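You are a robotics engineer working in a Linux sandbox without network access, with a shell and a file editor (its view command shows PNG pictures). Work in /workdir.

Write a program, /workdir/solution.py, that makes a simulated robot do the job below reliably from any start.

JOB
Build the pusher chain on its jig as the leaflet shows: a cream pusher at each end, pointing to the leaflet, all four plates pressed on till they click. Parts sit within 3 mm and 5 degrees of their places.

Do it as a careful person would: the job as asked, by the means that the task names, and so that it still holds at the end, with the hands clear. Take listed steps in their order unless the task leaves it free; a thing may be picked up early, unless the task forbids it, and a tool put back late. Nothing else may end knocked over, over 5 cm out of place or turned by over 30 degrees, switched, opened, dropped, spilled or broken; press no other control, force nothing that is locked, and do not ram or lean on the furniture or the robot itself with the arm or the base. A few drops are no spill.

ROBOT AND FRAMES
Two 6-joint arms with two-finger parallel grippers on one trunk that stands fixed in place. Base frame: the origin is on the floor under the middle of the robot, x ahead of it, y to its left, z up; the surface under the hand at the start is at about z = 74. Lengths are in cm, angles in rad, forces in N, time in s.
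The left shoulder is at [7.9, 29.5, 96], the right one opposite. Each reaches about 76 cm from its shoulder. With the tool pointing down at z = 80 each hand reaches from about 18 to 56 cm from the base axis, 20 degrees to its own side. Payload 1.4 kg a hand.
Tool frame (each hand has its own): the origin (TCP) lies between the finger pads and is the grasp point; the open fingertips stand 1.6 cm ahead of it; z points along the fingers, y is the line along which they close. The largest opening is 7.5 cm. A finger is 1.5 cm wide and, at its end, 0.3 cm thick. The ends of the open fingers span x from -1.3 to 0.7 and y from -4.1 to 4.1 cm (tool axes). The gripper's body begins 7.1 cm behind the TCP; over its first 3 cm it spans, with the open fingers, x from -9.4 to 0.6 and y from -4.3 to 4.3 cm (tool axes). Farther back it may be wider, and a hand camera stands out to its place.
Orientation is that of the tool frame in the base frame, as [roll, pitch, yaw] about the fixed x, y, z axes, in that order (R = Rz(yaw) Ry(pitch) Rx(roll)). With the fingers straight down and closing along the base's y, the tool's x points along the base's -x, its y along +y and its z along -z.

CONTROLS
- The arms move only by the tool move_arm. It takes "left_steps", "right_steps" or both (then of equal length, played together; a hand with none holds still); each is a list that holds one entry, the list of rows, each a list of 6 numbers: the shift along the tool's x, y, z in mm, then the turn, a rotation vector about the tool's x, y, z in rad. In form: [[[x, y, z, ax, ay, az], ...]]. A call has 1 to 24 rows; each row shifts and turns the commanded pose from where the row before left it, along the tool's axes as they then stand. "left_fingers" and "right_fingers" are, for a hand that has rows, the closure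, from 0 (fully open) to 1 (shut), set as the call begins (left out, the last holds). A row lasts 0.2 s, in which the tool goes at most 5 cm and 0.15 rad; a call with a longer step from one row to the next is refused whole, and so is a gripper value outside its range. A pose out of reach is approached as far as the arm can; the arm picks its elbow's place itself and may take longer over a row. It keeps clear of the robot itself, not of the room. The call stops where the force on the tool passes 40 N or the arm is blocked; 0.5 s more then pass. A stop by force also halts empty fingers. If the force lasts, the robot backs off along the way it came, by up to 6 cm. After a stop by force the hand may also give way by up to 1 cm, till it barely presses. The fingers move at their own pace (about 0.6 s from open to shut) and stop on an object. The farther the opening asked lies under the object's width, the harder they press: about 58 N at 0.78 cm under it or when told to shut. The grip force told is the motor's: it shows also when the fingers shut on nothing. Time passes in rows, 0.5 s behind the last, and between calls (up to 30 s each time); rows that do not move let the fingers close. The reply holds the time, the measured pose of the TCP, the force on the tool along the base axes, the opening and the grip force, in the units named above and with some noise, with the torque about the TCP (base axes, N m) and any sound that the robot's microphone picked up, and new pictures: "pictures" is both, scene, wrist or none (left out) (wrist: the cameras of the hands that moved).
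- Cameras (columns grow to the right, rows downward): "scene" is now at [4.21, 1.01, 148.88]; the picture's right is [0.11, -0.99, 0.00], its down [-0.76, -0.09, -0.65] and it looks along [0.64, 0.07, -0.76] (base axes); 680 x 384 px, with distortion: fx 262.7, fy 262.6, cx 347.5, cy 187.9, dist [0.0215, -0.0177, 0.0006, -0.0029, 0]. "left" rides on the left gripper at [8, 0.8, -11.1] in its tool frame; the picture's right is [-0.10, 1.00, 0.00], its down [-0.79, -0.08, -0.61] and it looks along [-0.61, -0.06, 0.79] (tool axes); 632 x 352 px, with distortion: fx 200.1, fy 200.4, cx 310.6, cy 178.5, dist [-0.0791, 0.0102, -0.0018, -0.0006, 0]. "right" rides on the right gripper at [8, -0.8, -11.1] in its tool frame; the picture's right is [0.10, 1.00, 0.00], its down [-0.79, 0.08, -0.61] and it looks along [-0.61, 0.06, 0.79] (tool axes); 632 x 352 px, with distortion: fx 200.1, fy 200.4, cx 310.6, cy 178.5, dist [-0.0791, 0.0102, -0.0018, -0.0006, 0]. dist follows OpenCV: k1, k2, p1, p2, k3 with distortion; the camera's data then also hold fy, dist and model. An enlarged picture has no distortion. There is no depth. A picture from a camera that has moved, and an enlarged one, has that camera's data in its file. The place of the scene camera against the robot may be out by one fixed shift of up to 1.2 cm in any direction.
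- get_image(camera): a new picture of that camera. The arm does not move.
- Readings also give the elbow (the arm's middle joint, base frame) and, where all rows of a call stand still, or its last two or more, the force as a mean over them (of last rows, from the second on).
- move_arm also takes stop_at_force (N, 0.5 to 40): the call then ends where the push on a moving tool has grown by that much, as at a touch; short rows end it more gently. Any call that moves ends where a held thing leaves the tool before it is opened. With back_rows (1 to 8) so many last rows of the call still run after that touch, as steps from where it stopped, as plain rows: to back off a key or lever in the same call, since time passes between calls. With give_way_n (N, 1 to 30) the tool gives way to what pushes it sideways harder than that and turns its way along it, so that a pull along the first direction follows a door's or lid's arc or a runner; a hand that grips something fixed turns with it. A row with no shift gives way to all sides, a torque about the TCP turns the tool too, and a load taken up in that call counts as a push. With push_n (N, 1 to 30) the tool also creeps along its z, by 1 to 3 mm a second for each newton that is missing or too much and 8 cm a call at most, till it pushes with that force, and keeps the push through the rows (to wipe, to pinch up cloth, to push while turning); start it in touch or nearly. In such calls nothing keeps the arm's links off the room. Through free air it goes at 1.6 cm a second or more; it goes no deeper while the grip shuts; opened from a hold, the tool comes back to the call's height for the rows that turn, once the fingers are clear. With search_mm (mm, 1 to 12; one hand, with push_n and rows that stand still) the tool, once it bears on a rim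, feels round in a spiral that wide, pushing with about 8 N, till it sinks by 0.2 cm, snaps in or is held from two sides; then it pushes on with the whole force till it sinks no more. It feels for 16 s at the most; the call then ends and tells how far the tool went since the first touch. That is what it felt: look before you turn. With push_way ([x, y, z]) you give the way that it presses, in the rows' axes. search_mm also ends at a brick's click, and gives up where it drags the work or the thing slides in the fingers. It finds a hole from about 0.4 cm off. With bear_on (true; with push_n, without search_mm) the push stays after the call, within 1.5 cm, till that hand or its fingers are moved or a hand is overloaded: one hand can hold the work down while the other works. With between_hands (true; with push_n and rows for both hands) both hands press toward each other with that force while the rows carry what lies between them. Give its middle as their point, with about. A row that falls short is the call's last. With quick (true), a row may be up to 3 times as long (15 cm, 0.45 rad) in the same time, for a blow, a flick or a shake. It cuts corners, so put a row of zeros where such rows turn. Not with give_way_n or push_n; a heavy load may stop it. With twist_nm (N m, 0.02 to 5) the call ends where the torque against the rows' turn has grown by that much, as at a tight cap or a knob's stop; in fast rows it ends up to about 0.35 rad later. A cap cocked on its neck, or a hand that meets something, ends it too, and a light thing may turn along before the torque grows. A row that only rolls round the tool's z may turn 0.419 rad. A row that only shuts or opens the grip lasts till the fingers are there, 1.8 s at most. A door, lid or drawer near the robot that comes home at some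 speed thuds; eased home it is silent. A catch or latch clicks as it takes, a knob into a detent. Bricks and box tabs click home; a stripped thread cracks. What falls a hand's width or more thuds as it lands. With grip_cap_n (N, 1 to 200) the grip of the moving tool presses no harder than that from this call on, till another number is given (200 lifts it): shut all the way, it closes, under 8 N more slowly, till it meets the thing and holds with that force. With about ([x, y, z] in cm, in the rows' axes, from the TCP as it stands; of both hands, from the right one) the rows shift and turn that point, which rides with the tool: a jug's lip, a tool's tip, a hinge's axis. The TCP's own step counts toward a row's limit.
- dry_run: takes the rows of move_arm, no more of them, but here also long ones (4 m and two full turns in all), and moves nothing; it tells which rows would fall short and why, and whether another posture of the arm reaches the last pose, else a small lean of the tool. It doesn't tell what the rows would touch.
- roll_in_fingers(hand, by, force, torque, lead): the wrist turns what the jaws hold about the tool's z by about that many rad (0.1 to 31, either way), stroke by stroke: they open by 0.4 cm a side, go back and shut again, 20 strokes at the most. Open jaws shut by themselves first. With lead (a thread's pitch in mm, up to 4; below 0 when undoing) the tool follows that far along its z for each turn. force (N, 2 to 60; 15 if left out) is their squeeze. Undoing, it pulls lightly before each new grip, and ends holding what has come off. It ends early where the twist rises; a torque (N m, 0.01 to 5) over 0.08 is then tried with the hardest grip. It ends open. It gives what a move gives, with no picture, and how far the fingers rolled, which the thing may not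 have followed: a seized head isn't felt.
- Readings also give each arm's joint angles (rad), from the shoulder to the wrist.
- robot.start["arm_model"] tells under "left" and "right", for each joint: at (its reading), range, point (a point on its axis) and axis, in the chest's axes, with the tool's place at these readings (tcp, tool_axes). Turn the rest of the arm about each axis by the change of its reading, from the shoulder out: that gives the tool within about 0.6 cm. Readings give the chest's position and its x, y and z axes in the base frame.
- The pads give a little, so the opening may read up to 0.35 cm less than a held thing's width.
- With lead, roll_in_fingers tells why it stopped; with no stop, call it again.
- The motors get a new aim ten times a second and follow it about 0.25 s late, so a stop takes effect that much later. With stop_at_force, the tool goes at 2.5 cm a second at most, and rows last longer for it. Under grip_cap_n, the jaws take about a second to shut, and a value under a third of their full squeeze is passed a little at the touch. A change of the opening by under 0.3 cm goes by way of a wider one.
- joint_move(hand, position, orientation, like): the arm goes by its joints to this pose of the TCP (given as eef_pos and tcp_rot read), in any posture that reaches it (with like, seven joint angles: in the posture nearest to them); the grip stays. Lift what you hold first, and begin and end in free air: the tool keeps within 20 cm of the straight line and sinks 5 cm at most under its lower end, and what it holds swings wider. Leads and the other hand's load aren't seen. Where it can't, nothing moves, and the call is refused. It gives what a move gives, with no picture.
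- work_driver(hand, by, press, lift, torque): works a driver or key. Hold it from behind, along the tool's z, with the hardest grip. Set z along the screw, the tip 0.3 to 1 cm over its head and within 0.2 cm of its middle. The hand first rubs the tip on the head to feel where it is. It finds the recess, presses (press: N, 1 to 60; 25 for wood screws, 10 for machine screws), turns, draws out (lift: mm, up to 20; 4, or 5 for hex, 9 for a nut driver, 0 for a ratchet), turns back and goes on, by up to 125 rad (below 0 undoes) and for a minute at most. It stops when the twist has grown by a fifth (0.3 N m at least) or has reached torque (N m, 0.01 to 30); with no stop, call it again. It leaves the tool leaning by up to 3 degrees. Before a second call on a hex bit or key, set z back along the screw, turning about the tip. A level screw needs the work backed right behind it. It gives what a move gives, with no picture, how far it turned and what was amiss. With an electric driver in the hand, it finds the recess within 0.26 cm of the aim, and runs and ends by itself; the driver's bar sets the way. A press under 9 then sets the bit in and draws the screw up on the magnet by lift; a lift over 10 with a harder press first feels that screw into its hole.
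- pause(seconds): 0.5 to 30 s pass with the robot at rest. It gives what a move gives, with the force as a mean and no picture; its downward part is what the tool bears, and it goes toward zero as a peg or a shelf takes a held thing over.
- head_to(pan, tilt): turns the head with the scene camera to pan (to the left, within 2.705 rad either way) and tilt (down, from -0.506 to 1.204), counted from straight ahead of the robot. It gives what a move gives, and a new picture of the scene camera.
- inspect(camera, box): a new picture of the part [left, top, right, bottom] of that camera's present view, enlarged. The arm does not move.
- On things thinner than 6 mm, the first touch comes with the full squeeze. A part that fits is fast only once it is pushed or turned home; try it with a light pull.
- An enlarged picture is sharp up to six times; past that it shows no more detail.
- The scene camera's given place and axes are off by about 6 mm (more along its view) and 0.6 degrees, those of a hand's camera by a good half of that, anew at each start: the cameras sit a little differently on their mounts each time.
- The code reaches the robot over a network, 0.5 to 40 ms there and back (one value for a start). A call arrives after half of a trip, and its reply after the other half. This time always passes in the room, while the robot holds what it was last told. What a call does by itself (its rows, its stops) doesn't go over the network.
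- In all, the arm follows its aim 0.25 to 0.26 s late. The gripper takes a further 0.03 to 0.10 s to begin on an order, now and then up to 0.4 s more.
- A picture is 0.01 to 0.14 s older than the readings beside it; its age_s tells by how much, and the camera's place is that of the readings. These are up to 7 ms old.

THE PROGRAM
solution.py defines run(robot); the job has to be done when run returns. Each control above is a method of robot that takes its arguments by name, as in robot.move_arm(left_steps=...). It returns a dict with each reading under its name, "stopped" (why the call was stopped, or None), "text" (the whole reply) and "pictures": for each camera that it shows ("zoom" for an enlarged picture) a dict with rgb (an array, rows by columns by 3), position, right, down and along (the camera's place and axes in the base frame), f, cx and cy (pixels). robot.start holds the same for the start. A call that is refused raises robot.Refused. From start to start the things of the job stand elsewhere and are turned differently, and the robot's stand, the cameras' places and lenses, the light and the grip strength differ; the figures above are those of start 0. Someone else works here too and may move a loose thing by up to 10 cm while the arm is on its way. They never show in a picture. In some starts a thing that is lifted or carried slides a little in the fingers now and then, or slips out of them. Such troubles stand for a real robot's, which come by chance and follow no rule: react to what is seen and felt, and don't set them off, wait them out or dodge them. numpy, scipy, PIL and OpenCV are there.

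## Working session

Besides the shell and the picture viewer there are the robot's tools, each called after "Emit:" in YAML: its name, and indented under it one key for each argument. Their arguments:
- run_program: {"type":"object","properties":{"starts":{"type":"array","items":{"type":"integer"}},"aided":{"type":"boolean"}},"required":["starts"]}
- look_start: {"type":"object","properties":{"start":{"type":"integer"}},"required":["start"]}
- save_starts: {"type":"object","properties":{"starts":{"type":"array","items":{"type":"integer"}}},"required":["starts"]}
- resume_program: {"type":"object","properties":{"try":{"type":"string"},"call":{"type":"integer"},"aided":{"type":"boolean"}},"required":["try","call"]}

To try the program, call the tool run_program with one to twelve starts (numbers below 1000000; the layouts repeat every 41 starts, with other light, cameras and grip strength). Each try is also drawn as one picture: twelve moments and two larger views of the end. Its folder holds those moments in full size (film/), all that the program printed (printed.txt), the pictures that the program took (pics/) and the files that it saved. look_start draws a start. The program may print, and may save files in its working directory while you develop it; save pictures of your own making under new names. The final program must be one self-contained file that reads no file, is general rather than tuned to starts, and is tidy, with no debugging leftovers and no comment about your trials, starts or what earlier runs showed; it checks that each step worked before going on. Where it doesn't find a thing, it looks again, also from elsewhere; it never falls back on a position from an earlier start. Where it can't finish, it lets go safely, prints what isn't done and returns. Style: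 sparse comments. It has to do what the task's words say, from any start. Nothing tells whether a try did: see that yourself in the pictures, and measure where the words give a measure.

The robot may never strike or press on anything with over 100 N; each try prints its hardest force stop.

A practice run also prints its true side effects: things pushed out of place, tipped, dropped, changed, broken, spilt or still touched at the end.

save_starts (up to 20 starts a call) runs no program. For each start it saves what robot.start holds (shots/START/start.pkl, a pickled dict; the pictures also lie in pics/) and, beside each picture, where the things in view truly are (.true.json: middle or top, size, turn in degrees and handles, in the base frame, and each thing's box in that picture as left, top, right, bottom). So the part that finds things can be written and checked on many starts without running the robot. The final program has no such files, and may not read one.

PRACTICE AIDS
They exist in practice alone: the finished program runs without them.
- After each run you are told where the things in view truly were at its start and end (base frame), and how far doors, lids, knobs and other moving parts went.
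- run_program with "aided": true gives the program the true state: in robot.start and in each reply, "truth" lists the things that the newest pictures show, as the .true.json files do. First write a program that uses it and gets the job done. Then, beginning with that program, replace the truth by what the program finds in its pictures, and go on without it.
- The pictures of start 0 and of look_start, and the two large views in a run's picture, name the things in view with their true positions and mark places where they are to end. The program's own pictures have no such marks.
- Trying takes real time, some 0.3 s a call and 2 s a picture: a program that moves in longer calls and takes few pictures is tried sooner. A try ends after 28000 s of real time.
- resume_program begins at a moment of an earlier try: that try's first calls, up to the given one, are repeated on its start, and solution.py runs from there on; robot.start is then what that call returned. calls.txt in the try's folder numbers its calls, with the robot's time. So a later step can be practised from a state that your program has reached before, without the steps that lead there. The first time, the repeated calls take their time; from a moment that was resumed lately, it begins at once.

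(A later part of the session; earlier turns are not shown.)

```bash
cd /workdir; cat src/a_geom.py src/b_shapes.py src/c_gripper.py src/c_kin.py src/c_models.py
```

```text
"""Builds the pusher chain on its jig. Lengths are in cm, angles in rad."""
import functools
import itertools

import cv2
import numpy as np
from scipy.spatial import ConvexHull
from scipy.spatial.transform import Rotation

DEG = np.pi / 180
TABLE = 74.0
UP = np.array([0.0, 0.0, 1.0])
RNG = np.random.default_rng(0)


# ---------------------------------------------------------------- geometry

def rx(a):
    c, s = np.cos(a), np.sin(a)
    return np.array([[1, 0, 0], [0, c, -s], [0, s, c]])


def ry(a):
    c, s = np.cos(a), np.sin(a)
    return np.array([[c, 0, s], [0, 1, 0], [-s, 0, c]])


def rz(a):
    c, s = np.cos(a), np.sin(a)
    return np.array([[c, -s, 0], [s, c, 0], [0, 0, 1]])


def rot(vector):
    return cv2.Rodrigues(np.array(vector, float))[0]


def rotvec(R):
    return Rotation.from_matrix(R).as_rotvec()


def pose(p=(0, 0, 0), R=np.eye(3)):
    X = np.eye(4)
    X[:3, :3], X[:3, 3] = R, p
    return X


def inv(X):
    return pose(-X[:3, :3].T @ X[:3, 3], X[:3, :3].T)


def apply(X, points):
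    return np.asarray(points, float) @ X[:3, :3].T + X[:3, 3]


def unit(v):
    v = np.asarray(v, float)
    return v / np.maximum(np.linalg.norm(v, axis=-1, keepdims=True), 1e-9)


def shifted(X, d):
    return pose(X[:3, 3] + d, X[:3, :3])


def raised(X, height):
    return shifted(X, UP * height)


def moved(X, twist, pivot=None):
    """X shifted by twist[:3] and turned by twist[3:] about the pivot, in world axes."""
    pivot = X[:3, 3] if pivot is None else pivot
    R = rot(twist[3:])
    return pose(pivot + twist[:3] + R @ (X[:3, 3] - pivot), R @ X[:3, :3])


def twist_between(A, B, pivot=None):
    pivot = A[:3, 3] if pivot is None else pivot
    D = B @ inv(A)
    return np.r_[apply(D, pivot) - pivot, rotvec(D[:3, :3])]


def distance(A, B):
    return np.linalg.norm(A[:3, 3] - B[:3, 3])


def tilt_of(X):
    return np.arccos(np.clip(X[2, 2], -1, 1))


def yaw_of(X):
    return np.arctan2(X[1, 0], X[0, 0])


def spread(xy, z, tilt, yaw):
    return np.diag(np.square([xy, xy, z, tilt * DEG, tilt * DEG, yaw * DEG]))


# ---------------------------------------------------------------- shapes

# An edge is sought as a fall of this mix of red, green and blue from inside to outside.
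ANY, WARM, NEUTRAL, BRIGHT, BLUE, DARK = range(6)
CONTRAST = np.array([[0, 0, 0], [1, 0, -1], [1, -1, 0], [.5, .6, .5], [0, -1, 1], [-.5, -.6, -.5]], np.float32)


def rect(x0, x1, y0, y1):
    return np.array([[x0, y0], [x1, y0], [x1, y1], [x0, y1]], float)


def circle(x, y, r, n=24):
    a = np.arange(n) * 2 * np.pi / n
    return np.c_[x + r * np.cos(a), y + r * np.sin(a)]


def stadium(half, r, n=12):
    a = np.linspace(-np.pi / 2, np.pi / 2, n + 1)
    end = np.c_[half + r * np.cos(a), r * np.sin(a)]
    return np.r_[end, -end]


def lift_to(outline, z):
    return np.c_[outline, np.full(len(outline), z)]


class Solid:
    """A convex body."""

    def __init__(self, points):
        self.points = np.array(points, float)
        self.planes = np.unique(ConvexHull(self.points).equations.round(6), axis=0)
        self.middle = (self.points.min(0) + self.points.max(0)) / 2
        self.radius = np.linalg.norm(self.points - self.middle, axis=1).max()

    def gap(self, points):
        """A lower bound of each point's distance, negative inside."""
        return (points @ self.planes[:, :3].T + self.planes[:, 3]).max(-1)

    def hides(self, points, eye, grow):
        rays = eye - points
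        along = np.clip(((self.middle - points) * rays).sum(1) / (rays * rays).sum(1), 0, 1)
        near = np.linalg.norm(points + along[:, None] * rays - self.middle, axis=1) < self.radius + 2 * abs(grow)
        hidden = np.zeros(len(points), bool)
        if near.any():
            start = points[near] @ self.planes[:, :3].T + self.planes[:, 3] - grow
            rate = rays[near] @ self.planes[:, :3].T
            rate[np.abs(rate) < 1e-9] = 1e-9
            t = -start / rate
            hidden[near] = np.where(rate < 0, t, 0).max(1).clip(0) < np.where(rate > 0, t, 1).min(1).clip(max=1)
        return hidden


def prism(outline, z0, z1):
    return Solid(np.r_[lift_to(outline, z0), lift_to(outline, z1)])


class Shape:
    """Convex bodies, with the edges that a camera can see of them."""

    def __init__(self, step):
        self.step, self.solids, self.rounds = step, [], []
        self.edges = np.zeros((0, 11))

    def body(self, outline, z0, z1):
        self.solids.append(prism(outline, z0, z1))

    def line(self, points, inward, contrast, rim=False, step=None):
        """Edge points along a polyline; a rim counts only where the body ends in the picture."""
        points = np.array(points, float)
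        run = np.r_[0, np.linalg.norm(np.diff(points, axis=0), axis=1).cumsum()]
        n = max(2, round(run[-1] / (step or self.step)))
        s = (np.arange(n) + 0.5) * run[-1] / n
        at = np.stack([np.interp(s, run, c) for c in points.T], 1)
        tangent = unit(np.diff(points, axis=0))[np.searchsorted(run, s) - 1]
        self.edges = np.r_[self.edges, np.c_[at, tangent, inward(tangent), np.full(n, contrast), np.full(n, rim)]]

    def loop(self, outline, z, contrast, hole=False, rim=False, step=None):
        closed = lift_to(np.r_[outline, outline[:1]], z)
        runs = [closed[i:i + 2] for i in range(4)] if len(outline) == 4 else [closed]
        for run in runs:
            if len(run) == 2:
                run = run + np.outer([1, -1], unit(run[1] - run[0])) * 0.12
            self.line(run, lambda t: np.cross(UP, t) * (-1 if hole else 1), contrast, rim, step)

    def foot(self, outline, z, contrast):
        closed = lift_to(np.r_[outline, outline[:1]], z)
        self.line(closed, lambda t: np.cross(UP, t) * 0.05 + UP, contrast)

    def round(self, x, y, r0, r1, z0, z1, contrast):
        self.rounds.append((x, y, r0, r1, z0, z1, contrast))

    def visible(self, eye):
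        """Rows of point, tangent, inward direction and contrast, seen from the eye."""
        rows = [self.edges]
        for x, y, r0, r1, z0, z1, contrast in self.rounds:
            ahead = np.r_[eye[:2] - (x, y), 0]
            cosine = r0 / max(np.linalg.norm(ahead), r0)
            if cosine > 0.3:
                continue
            n = max(2, round((z1 - z0) / self.step))
            k = (np.arange(n)[:, None] + 0.5) / n
            for side in (1, -1):
                out = unit(ahead) * cosine + side * np.cross(UP, unit(ahead)) * np.sqrt(1 - cosine ** 2)
                a, b = (x, y, z0) + out * r0, (x, y, z1) + out * r1
                rows.append(np.c_[a + k * (b - a), np.tile(np.r_[unit(b - a), -out, contrast, 0], (n, 1))])
        rows = np.concatenate(rows)
        rows = rows[(rows[:, 10] == 0) | (((eye - rows[:, :3]) * rows[:, 6:9]).sum(1) > 0)]
        return rows[~self.hides(rows[:, :3], eye, -0.012)]

    def hides(self, points, eye, grow):
        hidden = np.zeros(len(points), bool)
        for solid in self.solids:
            hidden |= solid.hides(points, eye, grow)
        return hidden

    def gap(self, points, within=2.0):
        least = np.full(len(points), within)
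        for solid in self.solids:
            near = np.linalg.norm(points - solid.middle, axis=1) < solid.radius + within
            if near.any():
                least[near] = np.minimum(least[near], solid.gap(points[near]))
        return least

    def corners(self):
        return np.concatenate([s.points for s in self.solids])


TIP = 1.6
TIP_FRONT, TIP_BACK = 0.69, -0.49


def finger_section(z, gap):
    """Inner and outer y and the back edge's x of a finger at z along the tool."""
    outer = np.interp(-z, [-TIP, 1.17, 6.0], [0.265, 0.75, 2.75])
    return gap / 2 + 0.018 * (TIP - z), gap / 2 + outer, TIP_BACK - 0.82 * (TIP - z)


@functools.cache
def gripper(gap):
    """The gripper in its tool frame, with the finger edges that its own camera sees."""
    shape = Shape(0.15)
    for s in (1, -1):
        def corner(z, outer, back):
            section = finger_section(z, gap)
            return np.array([section[2] if back else TIP_FRONT, s * section[outer], z])

        for ends in ((TIP, -1.17), (-1.17, -6.0), (-6.0, -7.5)):
            shape.solids.append(Solid([corner(*key) for key in itertools.product(ends, (0, 1), (0, 1))]))
        pad = np.array([0, -0.02 * s, 0])
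        for a, b, inward in ((corner(1.2, 1, 0), corner(-0.75, 1, 0), (0, -s, 0)),
                             (corner(-1.55, 1, 0), corner(-3.6, 1, 0), (0, -s, 0)),
                             (corner(1.3, 0, 1) + pad, corner(-2, 0, 1), (0, s, 0)),
                             (corner(TIP, 0, 1) + (0.2, 0, 0), corner(TIP, 0, 0) - (0.25, 0, 0), (0, s, 0))):
            shape.line([a, b], lambda t: 0 * t + inward, DARK)
        end = [[TIP_FRONT, s * (gap / 2 + y), TIP] for y in (0.1, 0.16)]
        shape.line(end, lambda t: 0 * t + (-1, 0, -1), DARK, step=0.01)
    shape.solids.append(prism(rect(-9.4, 0.8, -4.4, 4.4), -15, -7.1))
    return shape


def own_fingers(gap):
    """The gripper's edges alone, so that no finger hides them."""
    shape = Shape(0.15)
    shape.edges = gripper(gap).edges
    return shape




# ---------------------------------------------------------------- the arms' kinematics

SIDES = {"left": -1.0, "right": 1.0}
LOWEST = np.array([-2.5, -1.5, 0.43, -1.53, 0.1, -2.05])
HIGHEST = np.array([3.0, 2.05, 3.0, 1.53, 3.05, 2.05])
HAND = np.array([4.4, 0, 16.63])
DOWN = np.diag([-1.0, 1.0, -1.0])


def shoulder(side):
    return np.array([6.0, -30 * SIDES[side], 96.0])


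def chain(side, q):
    """The tool's pose, and a point and the direction of each joint's axis."""
    s = SIDES[side]
    R, p, points, axes = np.eye(3), shoulder(side), [], []
    for offset, axis, turn, angle in (((0, 0, 0), (0, 0, s), rz, s * q[0]), ((2, 0, 0), (0, 1, 0), ry, q[1]),
                                      ((0, 0, 26.4), (0, 1, 0), ry, q[2]), ((-6, 0, 24.5), (0, 1, 0), ry, q[3]),
                                      ((0, 0, 7.4), (s, 0, 0), rx, s * (q[4] - np.pi / 2)),
                                      ((0, 0, 0), (0, 0, s), rz, s * q[5])):
        p = p + R @ offset
        points.append(p)
        axes.append(R @ axis)
        R = R @ turn(angle)
    return pose(p + R @ HAND, R), np.array(points), np.array(axes)


def forward(side, q):
    return chain(side, q)[0]


def jacobian(side, q):
    X, points, axes = chain(side, q)
    return np.c_[np.cross(axes, X[:3, 3] - points), axes].T


def joints_for(side, X):
    """Joint angles for one pose or a stack of poses; a pose too far away gives a negative elbow."""
    s, R = SIDES[side], X[..., :3, :3]
    wrist = X[..., :3, 3] - R @ HAND - shoulder(side)
    yaw = np.arctan2(wrist[..., 1], wrist[..., 0])
    ahead = np.cos(yaw)[..., None] * R[..., 0, :] + np.sin(yaw)[..., None] * R[..., 1, :]
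    aside = np.cos(yaw)[..., None] * R[..., 1, :] - np.sin(yaw)[..., None] * R[..., 0, :]
    pitch = np.arctan2(ahead[..., 2], R[..., 2, 2]) % (2 * np.pi)
    out = np.hypot(wrist[..., 0], wrist[..., 1]) - 2 - 7.4 * np.sin(pitch)
    high = wrist[..., 2] - 7.4 * np.cos(pitch)
    upper, lower, crank = 26.4, np.hypot(24.5, 6), np.arctan2(6, 24.5)
    cosine = (out ** 2 + high ** 2 - upper ** 2 - lower ** 2) / (2 * upper * lower)
    bend = np.arccos(np.clip(cosine, -1, 1))
    lean = np.arctan2(out, high) - np.arctan2(lower * np.sin(bend), upper + lower * np.cos(bend))
    return np.stack([s * yaw, lean, bend + crank - np.sqrt(2 * np.maximum(cosine - 1, 0)), pitch - lean - bend - crank,
                     np.pi / 2 - s * np.arcsin(np.clip(aside[..., 2], -1, 1)),
                     s * np.arctan2(aside[..., 0], aside[..., 1])], -1)


def leeway(q):
    return np.minimum(q - LOWEST, HIGHEST - q).min(-1)


def tool(yaw, pitch=0.0, roll=0.0):
    """Fingers down; at yaw 0 the camera is on the robot's side, and a negative pitch points them outward."""
    return rz(yaw) @ rx(roll) @ DOWN @ ry(pitch)


def mount(side):
    k = -SIDES[side]
    axes = [[-0.0972 * k, -0.788, -0.608], [0.995, -0.0775 * k, -0.0585 * k], [0, -0.611, 0.792]]
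    return pose([8.04, 0.82 * k, -11.1], Rotation.from_matrix(axes).as_matrix())


# ---------------------------------------------------------------- the jig and the parts
# Jig frame: origin on the table amid the four pockets, x toward the fixed pin, y toward the leaflet.
# Part frame: origin amid the underside, x along the link, a pusher's bar along y.

PITCH, HALF, PLATE, RADIUS = 3.6, 1.8, 0.3, 0.9
POCKETS = (-10.8, -3.6, 3.6, 10.8)
FIXED_PIN = 16.2
FLOOR, FRAME = 1.2, 1.455
SHOULDER, PIN_TOP, INNER_TOP, BAR_TOP = 2.15, 2.81, 1.79, 1.28
BASE, RACK = (-16.249, 19.846, -4.182, 6.645), (-14.229, 17.828, -18.542, -9.064)
RIBS = (-12.5, -8.7, -4.5, -0.7, 3.5, 7.3, 11.4, 15.3)


def add_pin(shape, x, z=0.0, edges=True):
    shape.body(circle(x, 0, 0.39, 12), z + PLATE, z + SHOULDER)
    shape.body(circle(x, 0, 0.248, 10), z + SHOULDER, z + 2.52)
    if edges:
        shape.round(x, 0, 0.39, 0.39, z + 0.4, z + SHOULDER - 0.05, ANY)
        shape.round(x, 0, 0.248, 0.248, z + SHOULDER + 0.03, z + 2.42, ANY)
        shape.round(x, 0, 0.248, 0.133, z + 2.42, z + PIN_TOP, ANY)
        shape.loop(circle(x, 0, 0.39), z + SHOULDER, ANY, step=0.12)
        shape.loop(circle(x, 0, 0.133), z + PIN_TOP, ANY, step=0.09)
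        shape.loop(circle(x, 0, 0.393), z + PLATE, ANY, step=0.12)


def fixture_shape():
    shape = Shape(0.5)
    shape.body(rect(*BASE), 0, FLOOR)
    shape.loop(rect(*BASE), FLOOR, NEUTRAL, rim=True, step=1.0)
    shape.body(rect(-13.2, 16.8, 4.8, 5.8), FLOOR, 3.6)
    walls = [-14.258, *(x + s * 2.743 for x in POCKETS for s in (-1, 1)), 17.85]
    for a, b in zip(walls[::2], walls[1::2]):
        shape.body(rect(a, b, -0.931, 0.931), FLOOR, FRAME)
    shape.body(rect(walls[0], walls[-1], 0.931, 1.743), FLOOR, FRAME)
    shape.body(rect(walls[0], walls[-1], -1.743, -0.931), FLOOR, FRAME)
    shape.loop(rect(walls[0], walls[-1], -1.743, 1.743), FRAME, WARM, rim=True)
    for x in POCKETS:
        shape.loop(rect(x - 2.743, x + 2.743, -0.931, 0.931), FRAME, WARM, hole=True, rim=True, step=0.3)
    add_pin(shape, FIXED_PIN, FLOOR, edges=False)
    shape.loop(rect(-3.779, 7.374, -3.775, -2.21), 1.236, BRIGHT, step=0.4)
    for x, y in itertools.product((-15.275, 18.876), (-3.192, 5.713)):
        shape.loop(circle(x, y, 0.55), 1.261, BRIGHT, step=0.3)
    shape.body(rect(*RACK), 0, 0.557)
    shape.loop(rect(*RACK), 0.557, WARM, rim=True, step=0.6)
    shape.foot(rect(*RACK), 0, WARM)
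    for x in (-13.084, 16.651):
        shape.loop(circle(x, -10.233, 0.55), 0.618, ANY, step=0.3)
    for x in RIBS:
        shape.body(rect(x, x + 0.8, -17.65, -14.15), 0.557, 1.6)
    for x in (-3.6, 4.4):
        shape.body(rect(x, x + 2.75, -10.65, -9.9), 0.557, 1.9)
    return shape


def plate_shape(holes=True):
    shape = Shape(0.15)
    shape.body(stadium(HALF, RADIUS, 6), 0, PLATE)
    shape.loop(stadium(HALF, RADIUS), PLATE, ANY)
    for x in (-HALF, HALF) if holes else ():
        shape.loop(circle(x, 0, 0.25), PLATE, ANY, hole=True, step=0.1)
    return shape


def pin_link_shape():
    shape = plate_shape(holes=False)
    for x in (-HALF, HALF):
        add_pin(shape, x)
    return shape


def inner_link_shape():
    shape = Shape(0.15)
    shape.body(stadium(HALF, RADIUS, 6), 0, PLATE)
    shape.body(stadium(HALF, RADIUS, 6), INNER_TOP - PLATE, INNER_TOP)
    shape.loop(stadium(HALF, RADIUS), INNER_TOP, ANY)
    shape.foot(stadium(HALF, RADIUS), 0, BLUE)
    for x in (-HALF, HALF):
        shape.loop(circle(x, 0, 0.405), INNER_TOP, BRIGHT, hole=True, step=0.1)
        shape.body(circle(x, 0, 0.86, 12), PLATE, INNER_TOP - PLATE)
        shape.round(x, 0, 0.86, 0.86, 0.35, INNER_TOP - 0.35, BLUE)
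    return shape


def pusher_shape():
    shape = plate_shape()
    shape.body(rect(-0.6, 0.6, -0.7, 6.51), PLATE, BAR_TOP)
    shape.body(rect(-0.7, 0.7, 0.5, 2.9), 0, PLATE)
    shape.loop(rect(-0.6, 0.6, -0.7, 6.51), BAR_TOP, BRIGHT, step=0.2)
    for y in (0.097, 2.209):
        shape.loop(circle(0, y, 0.3), BAR_TOP, ANY, step=0.12)
    return shape


FIXTURE = fixture_shape()
PIN, INNER, PLAIN, PUSHER = "pin link", "inner link", "plain plate", "pusher plate"
SHAPES = {PIN: pin_link_shape(), INNER: inner_link_shape(), PLAIN: plate_shape(), PUSHER: pusher_shape()}
```

```bash
cd /workdir; cat src/d_fit.py src/e_detect.py src/f_model.py
```

```text
# ---------------------------------------------------------------- fitting shapes to pictures

class View:
    """A picture with its camera's pose X; blockers are (shape, pose) pairs that ride with the camera."""

    def __init__(self, picture, X=None):
        self.rgb = picture["rgb"]
        self.image = cv2.GaussianBlur(self.rgb.astype(np.float32), (0, 0), 0.7)
        self.size = np.array(self.rgb.shape[1::-1])
        self.focal = np.array([picture["f"], picture.get("fy", picture["f"])])
        self.centre = np.array([picture["cx"], picture["cy"]]) - 0.5
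        self.dist = np.array(picture.get("dist", np.zeros(5)), float)
        axes = Rotation.from_matrix(np.c_[picture["right"], picture["down"], picture["along"]]).as_matrix()
        self.told = pose(picture["position"], axes)
        self.X = self.told if X is None else X
        self.blockers = []

    def project(self, points):
        c = apply(inv(self.X), np.atleast_2d(points))
        x, y = (c[:, :2] / np.maximum(c[:, 2:], 1e-3)).T
        k1, k2, p1, p2, k3 = self.dist
        r2 = np.minimum(x * x + y * y, 6.0)
        radial = 1 + r2 * (k1 + r2 * (k2 + r2 * k3))
        u = x * radial + 2 * p1 * x * y + p2 * (r2 + 2 * x * x)
        v = y * radial + 2 * p2 * x * y + p1 * (r2 + 2 * y * y)
        return np.c_[u, v] * self.focal + self.centre

    def on_plane(self, pixels, z):
        K = np.array([[self.focal[0], 0, self.centre[0]], [0, self.focal[1], self.centre[1]], [0, 0, 1]])
        flat = cv2.undistortPoints(np.array(pixels, float).reshape(-1, 1, 2), K, self.dist).reshape(-1, 2)
        rays = np.c_[flat, np.ones(len(flat))] @ self.X[:3, :3].T
        return self.X[:3, 3] + rays * (z - self.X[2, 3]) / np.minimum(rays[:, 2:], -0.05)

    def scale(self, point):
        return self.focal[0] / max(apply(inv(self.X), point)[2], 1.0)

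    def shows(self, points, others=(), border=3):
        uv = self.project(points)
        seen = ((uv > border) & (uv < self.size - 1 - border)).all(1)
        for shape, X in [*others, *((s, self.X @ B) for s, B in self.blockers)]:
            back = inv(X)
            seen[seen] = ~shape.hides(apply(back, points[seen]), apply(back, self.X[:3, 3]), 0.05)
        return seen

    def sample(self, uv):
        uv = uv.astype(np.float32)
        return cv2.remap(self.image, uv[..., 0], uv[..., 1], cv2.INTER_LINEAR, borderMode=cv2.BORDER_REPLICATE)


class Probe:
    """Edge strength across a shape's projected edges, and how each edge moves with the shape's pose."""

    def __init__(self, view, shape, X, pivot, reach, others):
        rows = shape.visible(apply(inv(X), view.X[:3, 3]))
        self.total = len(rows)
        self.rows = rows = rows[view.shows(apply(X, rows[:, :3]), others)]
        self.reach, self.count = reach, len(rows)
        self.points = points = apply(X, rows[:, :3])
        if not self.count:
            return
        self.uv = uv = view.project(points)
        slope = np.stack([view.project(points + d * 1e-3) - uv for d in np.eye(3)], 2) / 1e-3
        tangent = unit(np.einsum("nij,nj->ni", slope, rows[:, 3:6] @ X[:3, :3].T))
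        inward = np.einsum("nij,nj->ni", slope, rows[:, 6:9] @ X[:3, :3].T)
        normal = tangent[:, ::-1] * (1, -1)
        self.normal = normal = normal * np.where((normal * inward).sum(1) > 0, -1, 1)[:, None]
        shift = np.einsum("ni,nij->nj", normal, slope)
        self.J = np.c_[shift, np.cross(points - pivot, shift)]
        grid = uv[:, None] + np.arange(-reach - 1, reach + 2)[None, :, None] * normal[:, None]
        before, after = view.sample(grid - tangent[:, None]), view.sample(grid + tangent[:, None])
        colour = (before + after + view.sample(grid)) / 3
        fall = colour[:, :-2] - colour[:, 2:]
        mix = CONTRAST[rows[:, 9].astype(int)]
        free = (rows[:, 9] == ANY)[:, None]
        across = np.where(free, np.linalg.norm(fall, axis=2), np.einsum("nsc,nc->ns", fall, mix).clip(0))
        lengthwise = np.linalg.norm(after - before, axis=2)[:, 1:-1]
        self.rise = across / np.sqrt(colour[:, 1:-1].mean(2) / 100 + 0.15)
        self.strength = self.rise ** 2 / (self.rise ** 2 + 10.0 ** 2)
        self.strength *= across ** 2 / (across ** 2 + 2 * lengthwise ** 2 + 1e-3)

    def peaks(self, most=4):
        """Offsets in pixels and strengths of the best edges across each point."""
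        left, mid, right = self.rise[:, :-2], self.rise[:, 1:-1], self.rise[:, 2:]
        worth = np.where((mid >= left) & (mid > right), self.strength[:, 1:-1] * (1 + mid / 300), 0)
        offset = np.arange(1 - self.reach, self.reach) + 0.5 * (left - right) / np.minimum(left - 2 * mid + right, -1e-6)
        best = np.argsort(-worth, axis=1)[:, :most]
        return np.take_along_axis(offset, best, 1), np.take_along_axis(worth, best, 1).clip(max=1)


class Fit:
    def __init__(self, X, score=0.0, count=0, info=np.zeros((6, 6)), share=0.0):
        self.X, self.score, self.count, self.info, self.share = X, score, count, info, share


def search(probes, mean, cov):
    """The twist that lays most edge points on edges, by ever narrower random sampling."""
    prior, centre, width = np.linalg.inv(cov), mean, cov
    for blur in (3.0, 2.0, 1.5, 1.0, 0.7):
        tries = np.r_[[centre], RNG.multivariate_normal(centre, width, 500, method="eigh")]
        worth = -0.01 * np.einsum("ki,ij,kj->k", tries - mean, prior, tries - mean) / 6
        for p in probes:
            keep = slice(None, None, 1 + p.count // 200)
            sigma = blur * max(1, p.reach / 16)
            table = cv2.GaussianBlur(p.strength[keep].astype(np.float32), (0, 1), sigma, sigmaY=0.01) * np.sqrt(sigma)
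            at = np.rint(tries @ p.J[keep].T).astype(int) + p.reach
            inside = (at >= 0) & (at <= 2 * p.reach)
            worth += (table[np.arange(len(table)), at.clip(0, 2 * p.reach)] * inside).mean(1) / len(probes)
        elite = tries[np.argsort(-worth)[:25]]
        centre, width = elite[0], np.cov(elite.T) + cov * 2e-3
    return centre


def settle(probes, mean, cov, start, widths):
    """Robust least squares on the nearest edges; the last unknowns are each picture's edge bloom."""
    n = len(probes)
    J = np.concatenate([np.c_[p.J, np.tile(np.eye(n)[i], (p.count, 1))] for i, p in enumerate(probes)])
    offset, worth = (np.concatenate(a) for a in zip(*(p.peaks() for p in probes)))
    prior = np.eye(6 + n) / 0.3 ** 2
    prior[:6, :6] = np.linalg.inv(cov)
    mean, x = np.r_[mean, np.zeros(n)], np.r_[start, np.zeros(n)]
    for width in widths:
        miss = offset - (J @ x)[:, None]
        pull = worth ** 2 * np.exp(-0.5 * (miss / width) ** 2)
        total = pull.sum(1) + 1e-9
        weight = total / (total + 0.15) / max(1.2, width) ** 2
        data = J.T @ (J * weight[:, None])
        x = x + np.linalg.solve(data + prior, J.T @ (weight * (pull * miss).sum(1) / total) + prior @ (mean - x))
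    support = (worth * np.exp(-0.5 * ((offset - (J @ x)[:, None]) / 0.9) ** 2)).max(1)
    bloom = data[6:, 6:] + prior[6:, 6:]
    return x[:6], data[:6, :6] - data[:6, 6:] @ np.linalg.solve(bloom, data[6:, :6]), support


def fit(shape, X, views, cov, others=(), pivot=None, start=None, rounds=2):
    """The pose near X (within cov, about the pivot) at which the shape matches the views."""
    pivot = X[:3, 3] if pivot is None else pivot
    now, width = X if start is None else start, cov
    for turn in range(rounds + 2):
        wide = turn < rounds
        here = apply(now @ inv(X), pivot)
        extent = np.linalg.norm(apply(now, shape.edges[:, :3]) - here, axis=1).mean()
        slack = np.sqrt(np.diag(width)[:3].max() + np.diag(width)[3:].max() * extent ** 2)
        probes = [Probe(v, shape, now, here, int(np.clip(2.2 * slack * v.scale(here), 5, 48)) if wide else 5, others)
                  for v in views]
        total = sum(p.total for p in probes)
        probes = [p for p in probes if p.count >= 8]
        if not probes:
            return Fit(X)
        mean = twist_between(now, X, here)
        if wide:
            guess = search(probes, np.zeros(6), width)
            step, info, support = settle(probes, mean, cov, guess, (2.5, 2, 1.5, 1.5))
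            width = width * 0.15
        else:
            step, info, support = settle(probes, mean, cov, np.zeros(6), (1.5, 1, 0.8, 0.6, 0.6, 0.6))
        now = moved(now, step, here)
    return Fit(now, support.mean(), len(support), info, len(support) / total)


def best_fit(tries, good, *args, **options):
    best = fit(*args, **options)
    for _ in range(tries - 1):
        if best.score < good:
            best = max(best, fit(*args, **options), key=lambda f: f.score)
    return best


# ---------------------------------------------------------------- finding things

BINS = 12
LEVEL = [(0, 0)]
LEANS = {PIN: LEVEL, INNER: LEVEL,
         PLAIN: LEVEL + [(r, 0) for r in (-50, -38, -22, 22, 38, 50)] + [(0, p) for p in (-35, -18, 18, 35)],
         PUSHER: LEVEL + [(-20, 0), (20, 0), (0, -20), (0, 20)]}
COUNT = {INNER: 4, PUSHER: 2, PIN: 4, PLAIN: 2}


def direction_maps(view, box, z, cell):
    """For each direction, how clearly an edge crosses each cell of the box on the plane at z."""
    x, y = np.meshgrid(np.arange(box[0], box[1], cell / 2), np.arange(box[2], box[3], cell / 2), indexing="ij")
    uv = view.project(np.c_[x.ravel(), y.ravel(), np.full(x.size, z)]).reshape(*x.shape, 2)
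    plan = view.sample(uv)
    dx, dy = cv2.Sobel(plan, -1, 0, 1) / 4, cv2.Sobel(plan, -1, 1, 0) / 4
    along, cross = (dx * dx - dy * dy).sum(2), 2 * (dx * dy).sum(2)
    power = np.hypot(along, cross) / (plan.mean(2) / 100 + 0.15)
    strength = power / (power + 16.0 ** 2) * ((uv > 2) & (uv < view.size - 3)).all(2)
    angle = np.arctan2(cross, along) / 2
    maps = []
    for k in range(BINS):
        layer = cv2.dilate((strength * np.cos(angle - k * np.pi / BINS) ** 8).astype(np.float32), np.ones((3, 3)))
        maps.append(cv2.GaussianBlur(layer, (0, 0), 1.0)[::2, ::2])
    return np.array(maps)


def sweep(view, maps, box, z, cell, shape, stances, most):
    """The best (score, pose) pairs of sliding the shape, in each stance, over the direction maps."""
    middle = np.array([box[0] + box[1], box[2] + box[3], 2 * z]) / 2
    eye, pad = view.X[:3, 3] - middle, int(1.3 * np.abs(shape.edges[:, :3]).max() / cell) + 25
    rows, columns = maps.shape[1:]
    padded = np.pad(maps, ((0, 0), (pad, pad), (pad, pad)))
    best, which = np.zeros((rows, columns), np.float32), np.zeros((rows, columns), int)
    for i, X in enumerate(stances):
        if unit(eye) @ X[:3, 2] < 0.22:
            continue
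        edges = shape.visible(apply(inv(X), eye))
        edges = edges[::1 + len(edges) // 70]
        ends = [apply(X, edges[:, :3] + edges[:, 3:6] * d) for d in (0, 0.01)]
        a, b = (p[:, :2] + (p[:, :2] - eye[:2]) * p[:, 2:] / (eye[2] - p[:, 2:]) for p in ends)
        bins = np.rint((np.arctan2(*(b - a).T[::-1]) / np.pi + 0.5) * BINS).astype(int) % BINS
        total = np.zeros_like(best)
        for k, (r, c) in zip(bins, (np.rint(a / cell).astype(int) + pad).clip(0, 2 * pad)):
            total += padded[k, r:r + rows, c:c + columns]
        total /= len(bins)
        which[total > best] = i
        best = np.maximum(best, total)
    peaks = np.argwhere(best == cv2.dilate(best, np.ones((7, 7))))
    peaks = peaks[np.argsort(-best[tuple(peaks.T)])[:most]]
    return [(best[r, c], shifted(stances[which[r, c]], (box[0] + r * cell, box[2] + c * cell, z))) for r, c in peaks]


def stances_of(kind):
    turns = np.arange(0, 360 if kind == PUSHER else 180, 9) * DEG
    return [pose(R=rz(yaw) @ ry(pitch * DEG) @ rx(roll * DEG)) for yaw in turns for roll, pitch in LEANS[kind]]


# ---------------------------------------------------------------- where a hand truly is

BACKLASH = np.array([0.14, 0.026, 0, 0, 0.058, 0.043]) * DEG
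VIEW_NOISE = spread(0.09, 0.1, 0.17, 0.08)


class Calibration:
    """Joint offsets, sag, base shift and camera mount of one arm, learnt from pictures of known things."""

    def __init__(self, side):
        self.side, self.mount = side, mount(side)
        offsets = [(0, 0.2), (-0.12, 0.15), (1.0, 0.65), (0.33, 2.3), (0, 1.15), (0, 2.3)]
        sags = [(0.24, 0.09), (-0.58, 0.06), (1.26, 0.45), (1.0, 0.25)]
        angles = offsets + sags + [(0, 0.15), (-0.9, 0.3), (0, 0.45), (0, 0.21), (0, 0.18), (0, 0.2)]
        lengths = [(0, 1.25), (0, 0.55), (-0.08, 0.12), (0, 0.14), (0, 0.25), (0, 0.5)]
        self.values, sigma = np.r_[np.array(angles) * DEG, lengths].T
        self.cov = np.diag(sigma ** 2)

    def base(self, values):
        return moved(np.eye(4), np.r_[values[16:19], values[10:13]], shoulder(self.side))

    def hand(self, q, play=0.0, values=None):
        values = self.values if values is None else values
        X, points, axes = chain(self.side, q)
        weight = points[[4, 4, 4, 4]] + np.outer([0, 0, 1, 1], X[:3, 3] - points[4]) * 0.4
        lever = (np.cross(UP, weight - points[1:5]) * axes[1:5]).sum(1) / 10
        return self.base(values) @ forward(self.side, q + values[:6] + np.r_[0, values[6:10] * lever, 0] - BACKLASH * play)

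    def lens(self, values=None):
        values = self.values if values is None else values
        return self.mount @ pose(values[19:22], rot(values[13:16]))

    def joints(self, X):
        wanted = joints_for(self.side, inv(self.base(self.values)) @ X)
        q = wanted - self.values[:6]
        for _ in range(2):
            q = q + wanted - joints_for(self.side, inv(self.base(self.values)) @ self.hand(q))
        return q

    def rough_joints(self, poses):
        return joints_for(self.side, inv(self.base(self.values)) @ poses) - self.values[:6]

    def slopes(self, camera, pivot):
        """How the camera's pose, a function of the values, moves about the pivot with each of them."""
        now = camera(self.values)
        return np.array([twist_between(now, camera(self.values + d), pivot) for d in np.eye(22) * 1e-4]).T / 1e-4

    def learn(self, shape, X, view, camera, pivot, noise, least, others=()):
        A = self.slopes(camera, pivot)
        cov = A @ self.cov @ A.T * 2 + noise
        found = best_fit(4, least + 0.2, shape, X, [view], cov, others, pivot, rounds=3)
        miss = twist_between(X, found.X, pivot)
        print("learn", self.side, round(found.score, 2), found.count, miss, miss @ np.linalg.solve(cov, miss))  #DBG
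        if found.score < least or found.count < 40 or miss @ np.linalg.solve(cov, miss) > 40:
            return False
        soften = np.linalg.inv(np.eye(6) + found.info @ noise)
        self.cov = np.linalg.inv(np.linalg.inv(self.cov) + A.T @ soften @ found.info @ A)
        self.values = self.values - self.cov @ A.T @ soften @ (found.info + np.linalg.inv(cov)) @ miss
        return True
```

```bash
cd /workdir; cat src/g_terrain.py src/h_arm.py src/i_grasp.py; cat xlib.py
```

```text
# ---------------------------------------------------------------- heights over the table

CELL, CORNER, CELLS = 0.1, np.array([5.0, -70.0]), np.array([850, 1400])


class Terrain:
    """The height of the highest thing over each cell of the table."""

    def __init__(self, heights, things=()):
        self.heights, self.grown = heights.copy(), {}
        for shape, X in things:
            for solid in shape.solids:
                self.stamp(solid, X)

    def stamp(self, solid, X):
        corners = apply(X, solid.points)[:, :2]
        low, high = self.cells(corners.min(0)), self.cells(corners.max(0)) + 1
        x, y = np.meshgrid(*(CORNER[i] + np.arange(low[i], high[i]) * CELL for i in (0, 1)), indexing="ij")
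        planes = solid.planes @ inv(X)
        lean = np.where(np.abs(planes[:, 2]) < 1e-6, 1e-6, planes[:, 2])
        z = -(x[..., None] * planes[:, 0] + y[..., None] * planes[:, 1] + planes[:, 3]) / lean
        top, bottom = z[..., lean > 0].min(2), z[..., lean < 0].max(2)
        patch = self.heights[low[0]:high[0], low[1]:high[1]]
        patch[top >= bottom] = np.maximum(patch, top)[top >= bottom]

    @staticmethod
    def cells(points):
        return np.rint((points[..., :2] - CORNER) / CELL).astype(int).clip(0, CELLS - 1)

    def under(self, points, grow=0.0):
        """The highest height within grow of each point; the lowest for a negative grow."""
        if grow not in self.grown:
            size = 2 * round(abs(grow) / CELL) + 1
            kernel = cv2.getStructuringElement(cv2.MORPH_ELLIPSE if size < 22 else cv2.MORPH_RECT, (size, size))
            self.grown[grow] = (cv2.dilate if grow > 0 else cv2.erode)(self.heights, kernel)
        at = self.cells(points)
        return self.grown[grow][at[..., 0], at[..., 1]]

    def depth(self, poses, points, grow):
        """How far the points, riding on each of the poses, reach into the terrain."""
        world = points @ poses[..., :3, :3].swapaxes(-1, -2) + poses[..., None, :3, 3]
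        return (self.under(world, grow) - world[..., 2]).max(-1)


@functools.cache
def finger_points(gap):
    points = []
    for z in np.r_[np.arange(TIP, -2.7, -0.3), np.arange(-3.2, -7.2, -0.6)]:
        inner, outer, back = finger_section(z, gap)
        across = np.linspace(back, TIP_FRONT, int((TIP_FRONT - back) / 0.5) + 2 if z > -3 else 2)
        points += [(x, outer, z) for x in across] + [(x, inner, z) for x in (across if z == TIP else across[[0, -1]])]
    return np.r_[points, np.multiply(points, (1, -1, 1))]


BULK = np.array([*itertools.product(np.linspace(-9.4, 0.8, 7), np.linspace(-4.4, 4.4, 7), [-7.1]),
                 *itertools.product((7.4, 10.4), (-2.3, 0, 2.3), (-10.8, -13.6)),
                 *itertools.product((-9.4, -4.4, 1.0, 4.0), (-5.0, 0, 5.0), (-11.0, -16.0, -22.0))])


@functools.cache
def surface_points(kind):
    """Points along the edges of a part's bodies."""
    points = []
    for solid in SHAPES[kind].solids:
        for ring in np.split(solid.points, 2):
            closed = np.r_[ring, ring[:1]]
            run = np.r_[0, np.linalg.norm(np.diff(closed, axis=0), axis=1).cumsum()]
            points.append(np.stack([np.interp(np.arange(0, run[-1], 0.45), run, c) for c in closed.T], 1))
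    return np.concatenate(points)


# ---------------------------------------------------------------- driving an arm

OPEN = 7.5
DEAD_BAND = np.array([0.0052, 0.011, 0.003, 0.002, 0.003, 0.003])


class Setback(Exception):
    """A step did not work out."""


class Arm:
    """One arm. T is where its tool truly is, goal where it should be; the command leads the goal by lead."""

    def __init__(self, robot, side):
        self.robot, self.side, self.cal = robot, side, Calibration(side)
        self.frame = View(robot.start["pictures"][side])
        self.q, self.play, self.drag, self.lead = np.zeros((4, 6))
        self.note(robot.start)
        self.play, self.aim = np.zeros(6), self.q
        self.goal, self.parked = self.T, False

    @property
    def T(self):
        return self.cal.hand(self.q, self.play)

    def note(self, reply):
        angles = Rotation.from_euler("xyz", reply[self.side + "_tcp_rot"]).as_matrix()
        q = joints_for(self.side, pose(reply[self.side + "_eef_pos"], angles))
        self.play = np.clip(self.play + (q - self.q) / np.maximum(BACKLASH, 1e-3), -1, 1)
        self.q, self.gap, self.text = q, reply[self.side + "_finger_gap"], reply["text"]
        self.force = np.array(reply.get(self.side + "_mean force", reply[self.side + "_wrist_force"]))
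        self.reply = reply  #DBG

    def send(self, aims, still=0, opening=None):
        """Plays the commanded joint angles as rows; a stop raises Setback."""
        rows, before, last = [], self.q - BACKLASH * self.play, self.aim
        for aim in aims:
            step = inv(forward(self.side, last)) @ forward(self.side, aim)
            pieces = int(max(np.linalg.norm(step[:3, 3]) / 4.0, np.linalg.norm(rotvec(step[:3, :3])) / 0.12)) + 1
            poses = [forward(self.side, q) for q in np.linspace(last, aim, pieces + 1)]
            for A, B in zip(poses, poses[1:]):
                step = inv(A) @ B
                rows.append([*map(float, step[:3, 3] * 10), *map(float, rotvec(step[:3, :3]))])
            last = aim
        rows += [[0.0] * 6] * still
        fingers = {} if opening is None else {self.side + "_fingers": float(np.clip(1 - opening / OPEN, 0, 1))}
        self.parked, self.heard = False, ""
        for i in range(0, len(rows), 24):
            reply = self.robot.move_arm(**{self.side + "_steps": [rows[i:i + 24]]}, **fingers)
            self.note(reply)
            self.heard += reply["text"]
            if reply["stopped"] or "out of reach" in reply["text"] or "would meet" in reply["text"]:
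                self.aim, self.goal, self.lead, self.drag = self.q, self.T, np.zeros(6), np.zeros(6)
                print(reply["text"])  #DBG
                raise Setback(f"the {self.side} arm fell short: {reply['stopped'] or 'out of reach'}")
        went = self.q - BACKLASH * self.play - before
        self.drag = np.where(np.abs(went) > 0.006, np.sign(went), self.drag + (last - self.aim - went) / DEAD_BAND).clip(-1, 1)
        self.aim = last

    def follow(self, path, still=0, opening=None):
        """Moves along joint angles, taking up the dead band of each joint that turns back."""
        aims, last, drag = [], self.aim, self.drag
        for q in path:
            step = q + self.lead - last
            way = np.sign(step) * (np.abs(step) > 0.0012)
            self.lead = self.lead + way * np.maximum(0.7 - way * drag, 0) * DEAD_BAND
            drag = (drag + (q + self.lead - last) / DEAD_BAND).clip(-1, 1)
            last = q + self.lead
            aims.append(last)
        self.send(aims, still, opening)

    def glide(self, goal, pace=1.5, still=0, opening=None):
        """A straight line to the goal, at so many cm a row."""
        start, twist = self.goal, twist_between(self.goal, goal)
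        n = int(max(np.linalg.norm(twist[:3]) / pace, np.linalg.norm(twist[3:]) / 0.08)) + 1
        path = [self.cal.joints(moved(start, twist * (k + 1) / n)) for k in range(n)]
        if leeway(np.array(path)).min() < -0.01:
            raise Setback(f"the {self.side} arm cannot reach that")
        self.goal = goal
        self.follow(path, still, opening)

    def servo(self, across=0.05, height=0.15, turn=0.6 * DEG, tries=8):
        """Works the tool toward its goal; a height of None leaves the height alone."""
        for _ in range(tries):
            miss = twist_between(self.T, self.goal)
            if height is None:
                miss[2] = 0
            over = np.r_[[np.linalg.norm(miss[:2]) > across] * 2, abs(miss[2]) > (height or 1), np.abs(miss[3:]) > turn]
            if not over.any():
                break
            step = (miss * np.where(over, 0.75, 0.25)).clip(-1, 1)
            self.lead = self.lead + self.cal.joints(moved(self.goal, step)) - self.cal.joints(self.goal)
            self.follow([self.cal.joints(self.goal)])
        print("   servo", _, twist_between(self.T, self.goal) * [10, 10, 10, 57, 57, 57])  #DBG

    def fingers(self, opening):
        self.send([], 4, opening)

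    def route(self, goal, terrain, load):
        """Joint angles from here to the goal, no higher over the terrain than is needed."""
        start = self.goal
        ends = self.cal.joints(start), self.cal.joints(goal)
        n = int(max(distance(start, goal) / 2.0, np.abs(ends[1] - ends[0]).max() / 0.06)) + 2
        poses = np.array([self.cal.hand(q) for q in np.linspace(*ends, n + 1)])
        poses[:, 2, 3] = np.linspace(start[2, 3], goal[2, 3], n + 1)
        lift = np.maximum(terrain.depth(poses, np.r_[finger_points(round(self.gap, 1)), load], 1.5) + 1.3,
                          terrain.depth(poses, BULK, 2.0) + 1.5).clip(0)
        apart = np.abs(np.arange(n + 1) - np.arange(n + 1)[:, None])
        lift = (lift - np.maximum(apart - 1, 0) * 0.8).max(1)
        lifted = [raised(X, h) for X, h in zip(poses, lift)]
        rise = [raised(start, h) for h in np.arange(1.5, lift[0], 1.5)]
        fall = [raised(goal, h) for h in np.arange(0, lift[-1], 1.5)][::-1]
        return np.array([self.cal.joints(X) for X in rise + lifted + fall]).clip(LOWEST + 0.02, HIGHEST - 0.02)

    def travel(self, goal, terrain, load=np.zeros((0, 3)), opening=None):
        path = self.route(goal, terrain, load)
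        self.goal, self.lead = goal, self.drag * DEAD_BAND
        self.follow(path, 1, opening)
        if np.abs(self.aim - self.q).max() > 0.045:
            self.aim = self.q + self.drag * DEAD_BAND
            self.lead = self.aim - self.cal.joints(goal)

    def camera(self, values=None):
        return self.cal.hand(self.q, self.play, values) @ self.cal.lens(values)

    def look(self, point=None, half=None):
        """A picture: the whole view, or so many cm to either side of a point."""
        if point is None:
            picture = self.robot.get_image(camera=self.side)["pictures"][self.side]
        else:
            self.frame.X = self.camera()
            wide = min(half * self.frame.scale(point) / self.frame.size[0], 0.5) * self.frame.size
            middle = self.frame.project(point)[0].clip(wide, self.frame.size - wide)
            box = [int(v) for v in (*(middle - wide), *(middle + wide))]
            picture = self.robot.inspect(camera=self.side, box=box)["pictures"]["zoom"]
        view = View(picture, self.camera())
        view.blockers = [(gripper(round(self.gap, 1)), inv(self.cal.lens()))]
        return view


# ---------------------------------------------------------------- choosing grasps

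PITCHES = np.arange(-45, 31, 7.5) * DEG
SLACK = 1.0
MIDDLE = {PIN: (0, 0, 0.8), INNER: (0, 0, 0.9), PLAIN: (0, 0, 0.15), PUSHER: (0, 1.1, 0.4)}


def hold(point, closing, pitch, depth):
    """The tool's pose whose pads are centred on the point, with the fingertips' lowest corner at the depth."""
    R = tool(closing, pitch)
    levels = np.linspace(TIP, -2, 73)
    edges = [np.c_[x, 0 * levels, levels] @ R.T for x in (finger_section(levels, 0)[2], 0 * levels + TIP_FRONT)]
    lowest = min(e[0, 2] for e in edges)
    tip = np.linspace(edges[0][0], edges[1][0], 25)
    sides = [np.r_[tip[::way], e] if e[0, 2] > lowest + 1e-6 else e for e, way in zip(edges, (-1, 1))]
    middle = np.mean([[np.interp(lowest + point[2] - depth, s[:, 2], s[:, i]) for i in (0, 1)] for s in sides], 0)
    return pose([point[0] - middle[0], point[1] - middle[1], depth - lowest], R)


class Grasps:
    """Tool poses G in a part's frame, each with the width it holds and its risk."""

    def __init__(self, G, width, risk):
        self.G, self.width, self.risk = np.array(G), np.array(width), np.array(risk)

    def __getitem__(self, chosen):
        return Grasps(self.G[chosen], self.width[chosen], self.risk[chosen])


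@functools.cache
def grasps_of(kind):
    along, across = 90 * DEG, 0.0
    ways = {
        PIN: [((0, 0, 1.3), along, 0.65, 4.38, 0)]
        + [((x, 0, 1.3), a * DEG, 0.65, 0.78, 0.9) for x in (-HALF, HALF) for a in range(0, 180, 20)],
        INNER: [((0, 0, 1.4), across, 0.45, 1.8, 0), ((0, 0, 1.4), along, 0.55, 5.4, 0.4)],
        PLAIN: [((x, 0, max(d, -0.05) + 0.17), closing, d, width, risk + 0.3 * abs(x) + extra)
                for x, closing, width, risk in ((0, across, 1.8, 0), (-1, across, 1.8, 0), (1, across, 1.8, 0), (0, along, 5.4, 0.8))
                for d, extra in ((-0.15, 0), (0, 0.15), (0.1, 1.5))],
        PUSHER: [((0, y, 0.9), along, 0.48, 1.2, 0.2 * abs(y - 1.9)) for y in (0.6, 1.9, 3.2, 4.5)],
    }[kind]
    found = []
    for (point, closing, depth, width, risk), pitch, turn in itertools.product(ways, PITCHES, (0, np.pi)):
        G = hold(point, closing + turn, pitch, depth)
        if SHAPES[kind].gap(apply(G, finger_points(width + SLACK))).min() > 0.12:
            lean = (pitch / (30 * DEG)) ** 2 * (0.7 if pitch < 0 else 0.3) * (1.7 if kind == PLAIN else 1)
            found.append((G, width, risk + lean))
    return Grasps(*zip(*found))


def reach_cost(arm, poses):
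    """Rises as the poses, or those 5 cm above them, come near the arm's limits or the trunk."""
    above = poses.copy()
    above[..., 2, 3] += 5
    q = np.stack([arm.cal.rough_joints(poses), arm.cal.rough_joints(above)])
    room = np.minimum(leeway(q), (q[..., 2] - 0.58) * 0.6).min(0)
    outer = np.array([[9, 0, -12, 1], [-4.4, 0, -17, 1], [-4.4, 0, -24, 1]]) @ poses[..., :2, :].swapaxes(-1, -2)
    trunk = np.linalg.norm(outer, axis=-1).min(-1)
    cost = 0.8 * (1 - room / 0.25).clip(0) ** 2 + 0.1 * (22 - trunk).clip(0)
    return np.where((room > 0.05) & (trunk > 14), cost, np.inf)


def room_cost(terrain, poses, widths):
    """Rises as the open fingers come near anything; infinite where the hand does not fit."""
    cost = np.where(terrain.depth(poses, BULK, 1.0) > -0.7, np.inf, 0.0)
    for width in np.unique(widths):
        these = np.flatnonzero((widths == width) & np.isfinite(cost))
        shut = terrain.depth(poses[these], finger_points(width), 0.1)
        depths = [terrain.depth(poses[these], finger_points(width + SLACK), grow) for grow in (0.1, 0.3, 0.5)]
        cost[these] += np.where((shut > 0.09) | (depths[0] > 0.22), np.inf, 0)
        cost[these] += 6 * (depths[0] - 0.07).clip(0) + 1.2 * (depths[1] > 0.2) + 0.3 * (depths[2] > 0.2)
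    return cost


def grasp_costs(arm, grasps, X, terrain):
    poses = X @ grasps.G
    cost = reach_cost(arm, poses)
    able = np.flatnonzero(np.isfinite(cost))
    cost[able] += room_cost(terrain, poses[able], grasps.width[able])
    return cost


def backward(T):
    """The way out of a grasp: as near to straight up as the pads allow."""
    return unit(UP - T[:3, 1] * T[2, 1])
class H0:
    def __init__(s,robot,side):
        s.robot=robot;s.side=side;s.take(robot.start);s.aim=s.q.copy()
    def take(s,r):
        k=s.side;s.r=r;s.T=pose(r[k+'_eef_pos'],Rotation.from_euler('xyz',r[k+'_tcp_rot']).as_matrix());s.q=joints_for(k,s.T);s.F=np.array(r.get(k+'_mean force',r[k+'_wrist_force']));s.gap=r[k+'_finger_gap'];s.grip=r[k+'_grip_force']
    def play(s,qs,still=2,fingers=None,**kw):
        rows=[];A=forward(s.side,s.aim)
        for q in qs:
            B=forward(s.side,q);D=inv(A)@B;rows.append([float(x) for x in np.r_[D[:3,3]*10,rotvec(D[:3,:3])]]);A=B
        rows+=[[0.]*6]*still
        if fingers is not None:kw[s.side+'_fingers']=fingers
        for i in range(0,len(rows),24):
            r=s.robot.move_arm(**{s.side+'_steps':[rows[i:i+24]]},**kw);s.take(r)
            if r['stopped'] or 'reach' in r['text']:print('STOP',r['stopped'],'reach' in r['text']);break
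        if len(qs):s.aim=np.array(qs[-1])
        return r
    def goq(s,q,n=None,**kw):
        n=n or max(1,int(max(distance(forward(s.side,s.aim),forward(s.side,q))/2.5,np.abs(q-s.aim).max()/.07,np.linalg.norm(rotvec((inv(forward(s.side,s.aim))@forward(s.side,q))[:3,:3]))/.09))+1)
        return s.play([s.aim+(q-s.aim)*k/n for k in range(1,n+1)],**kw)
    def go(s,X,**kw):
        q=joints_for(s.side,X);assert leeway(q)>0,q
        return s.goq(q,**kw)
    def pic(s):return s.robot.get_image(camera=s.side)['pictures'][s.side]
```

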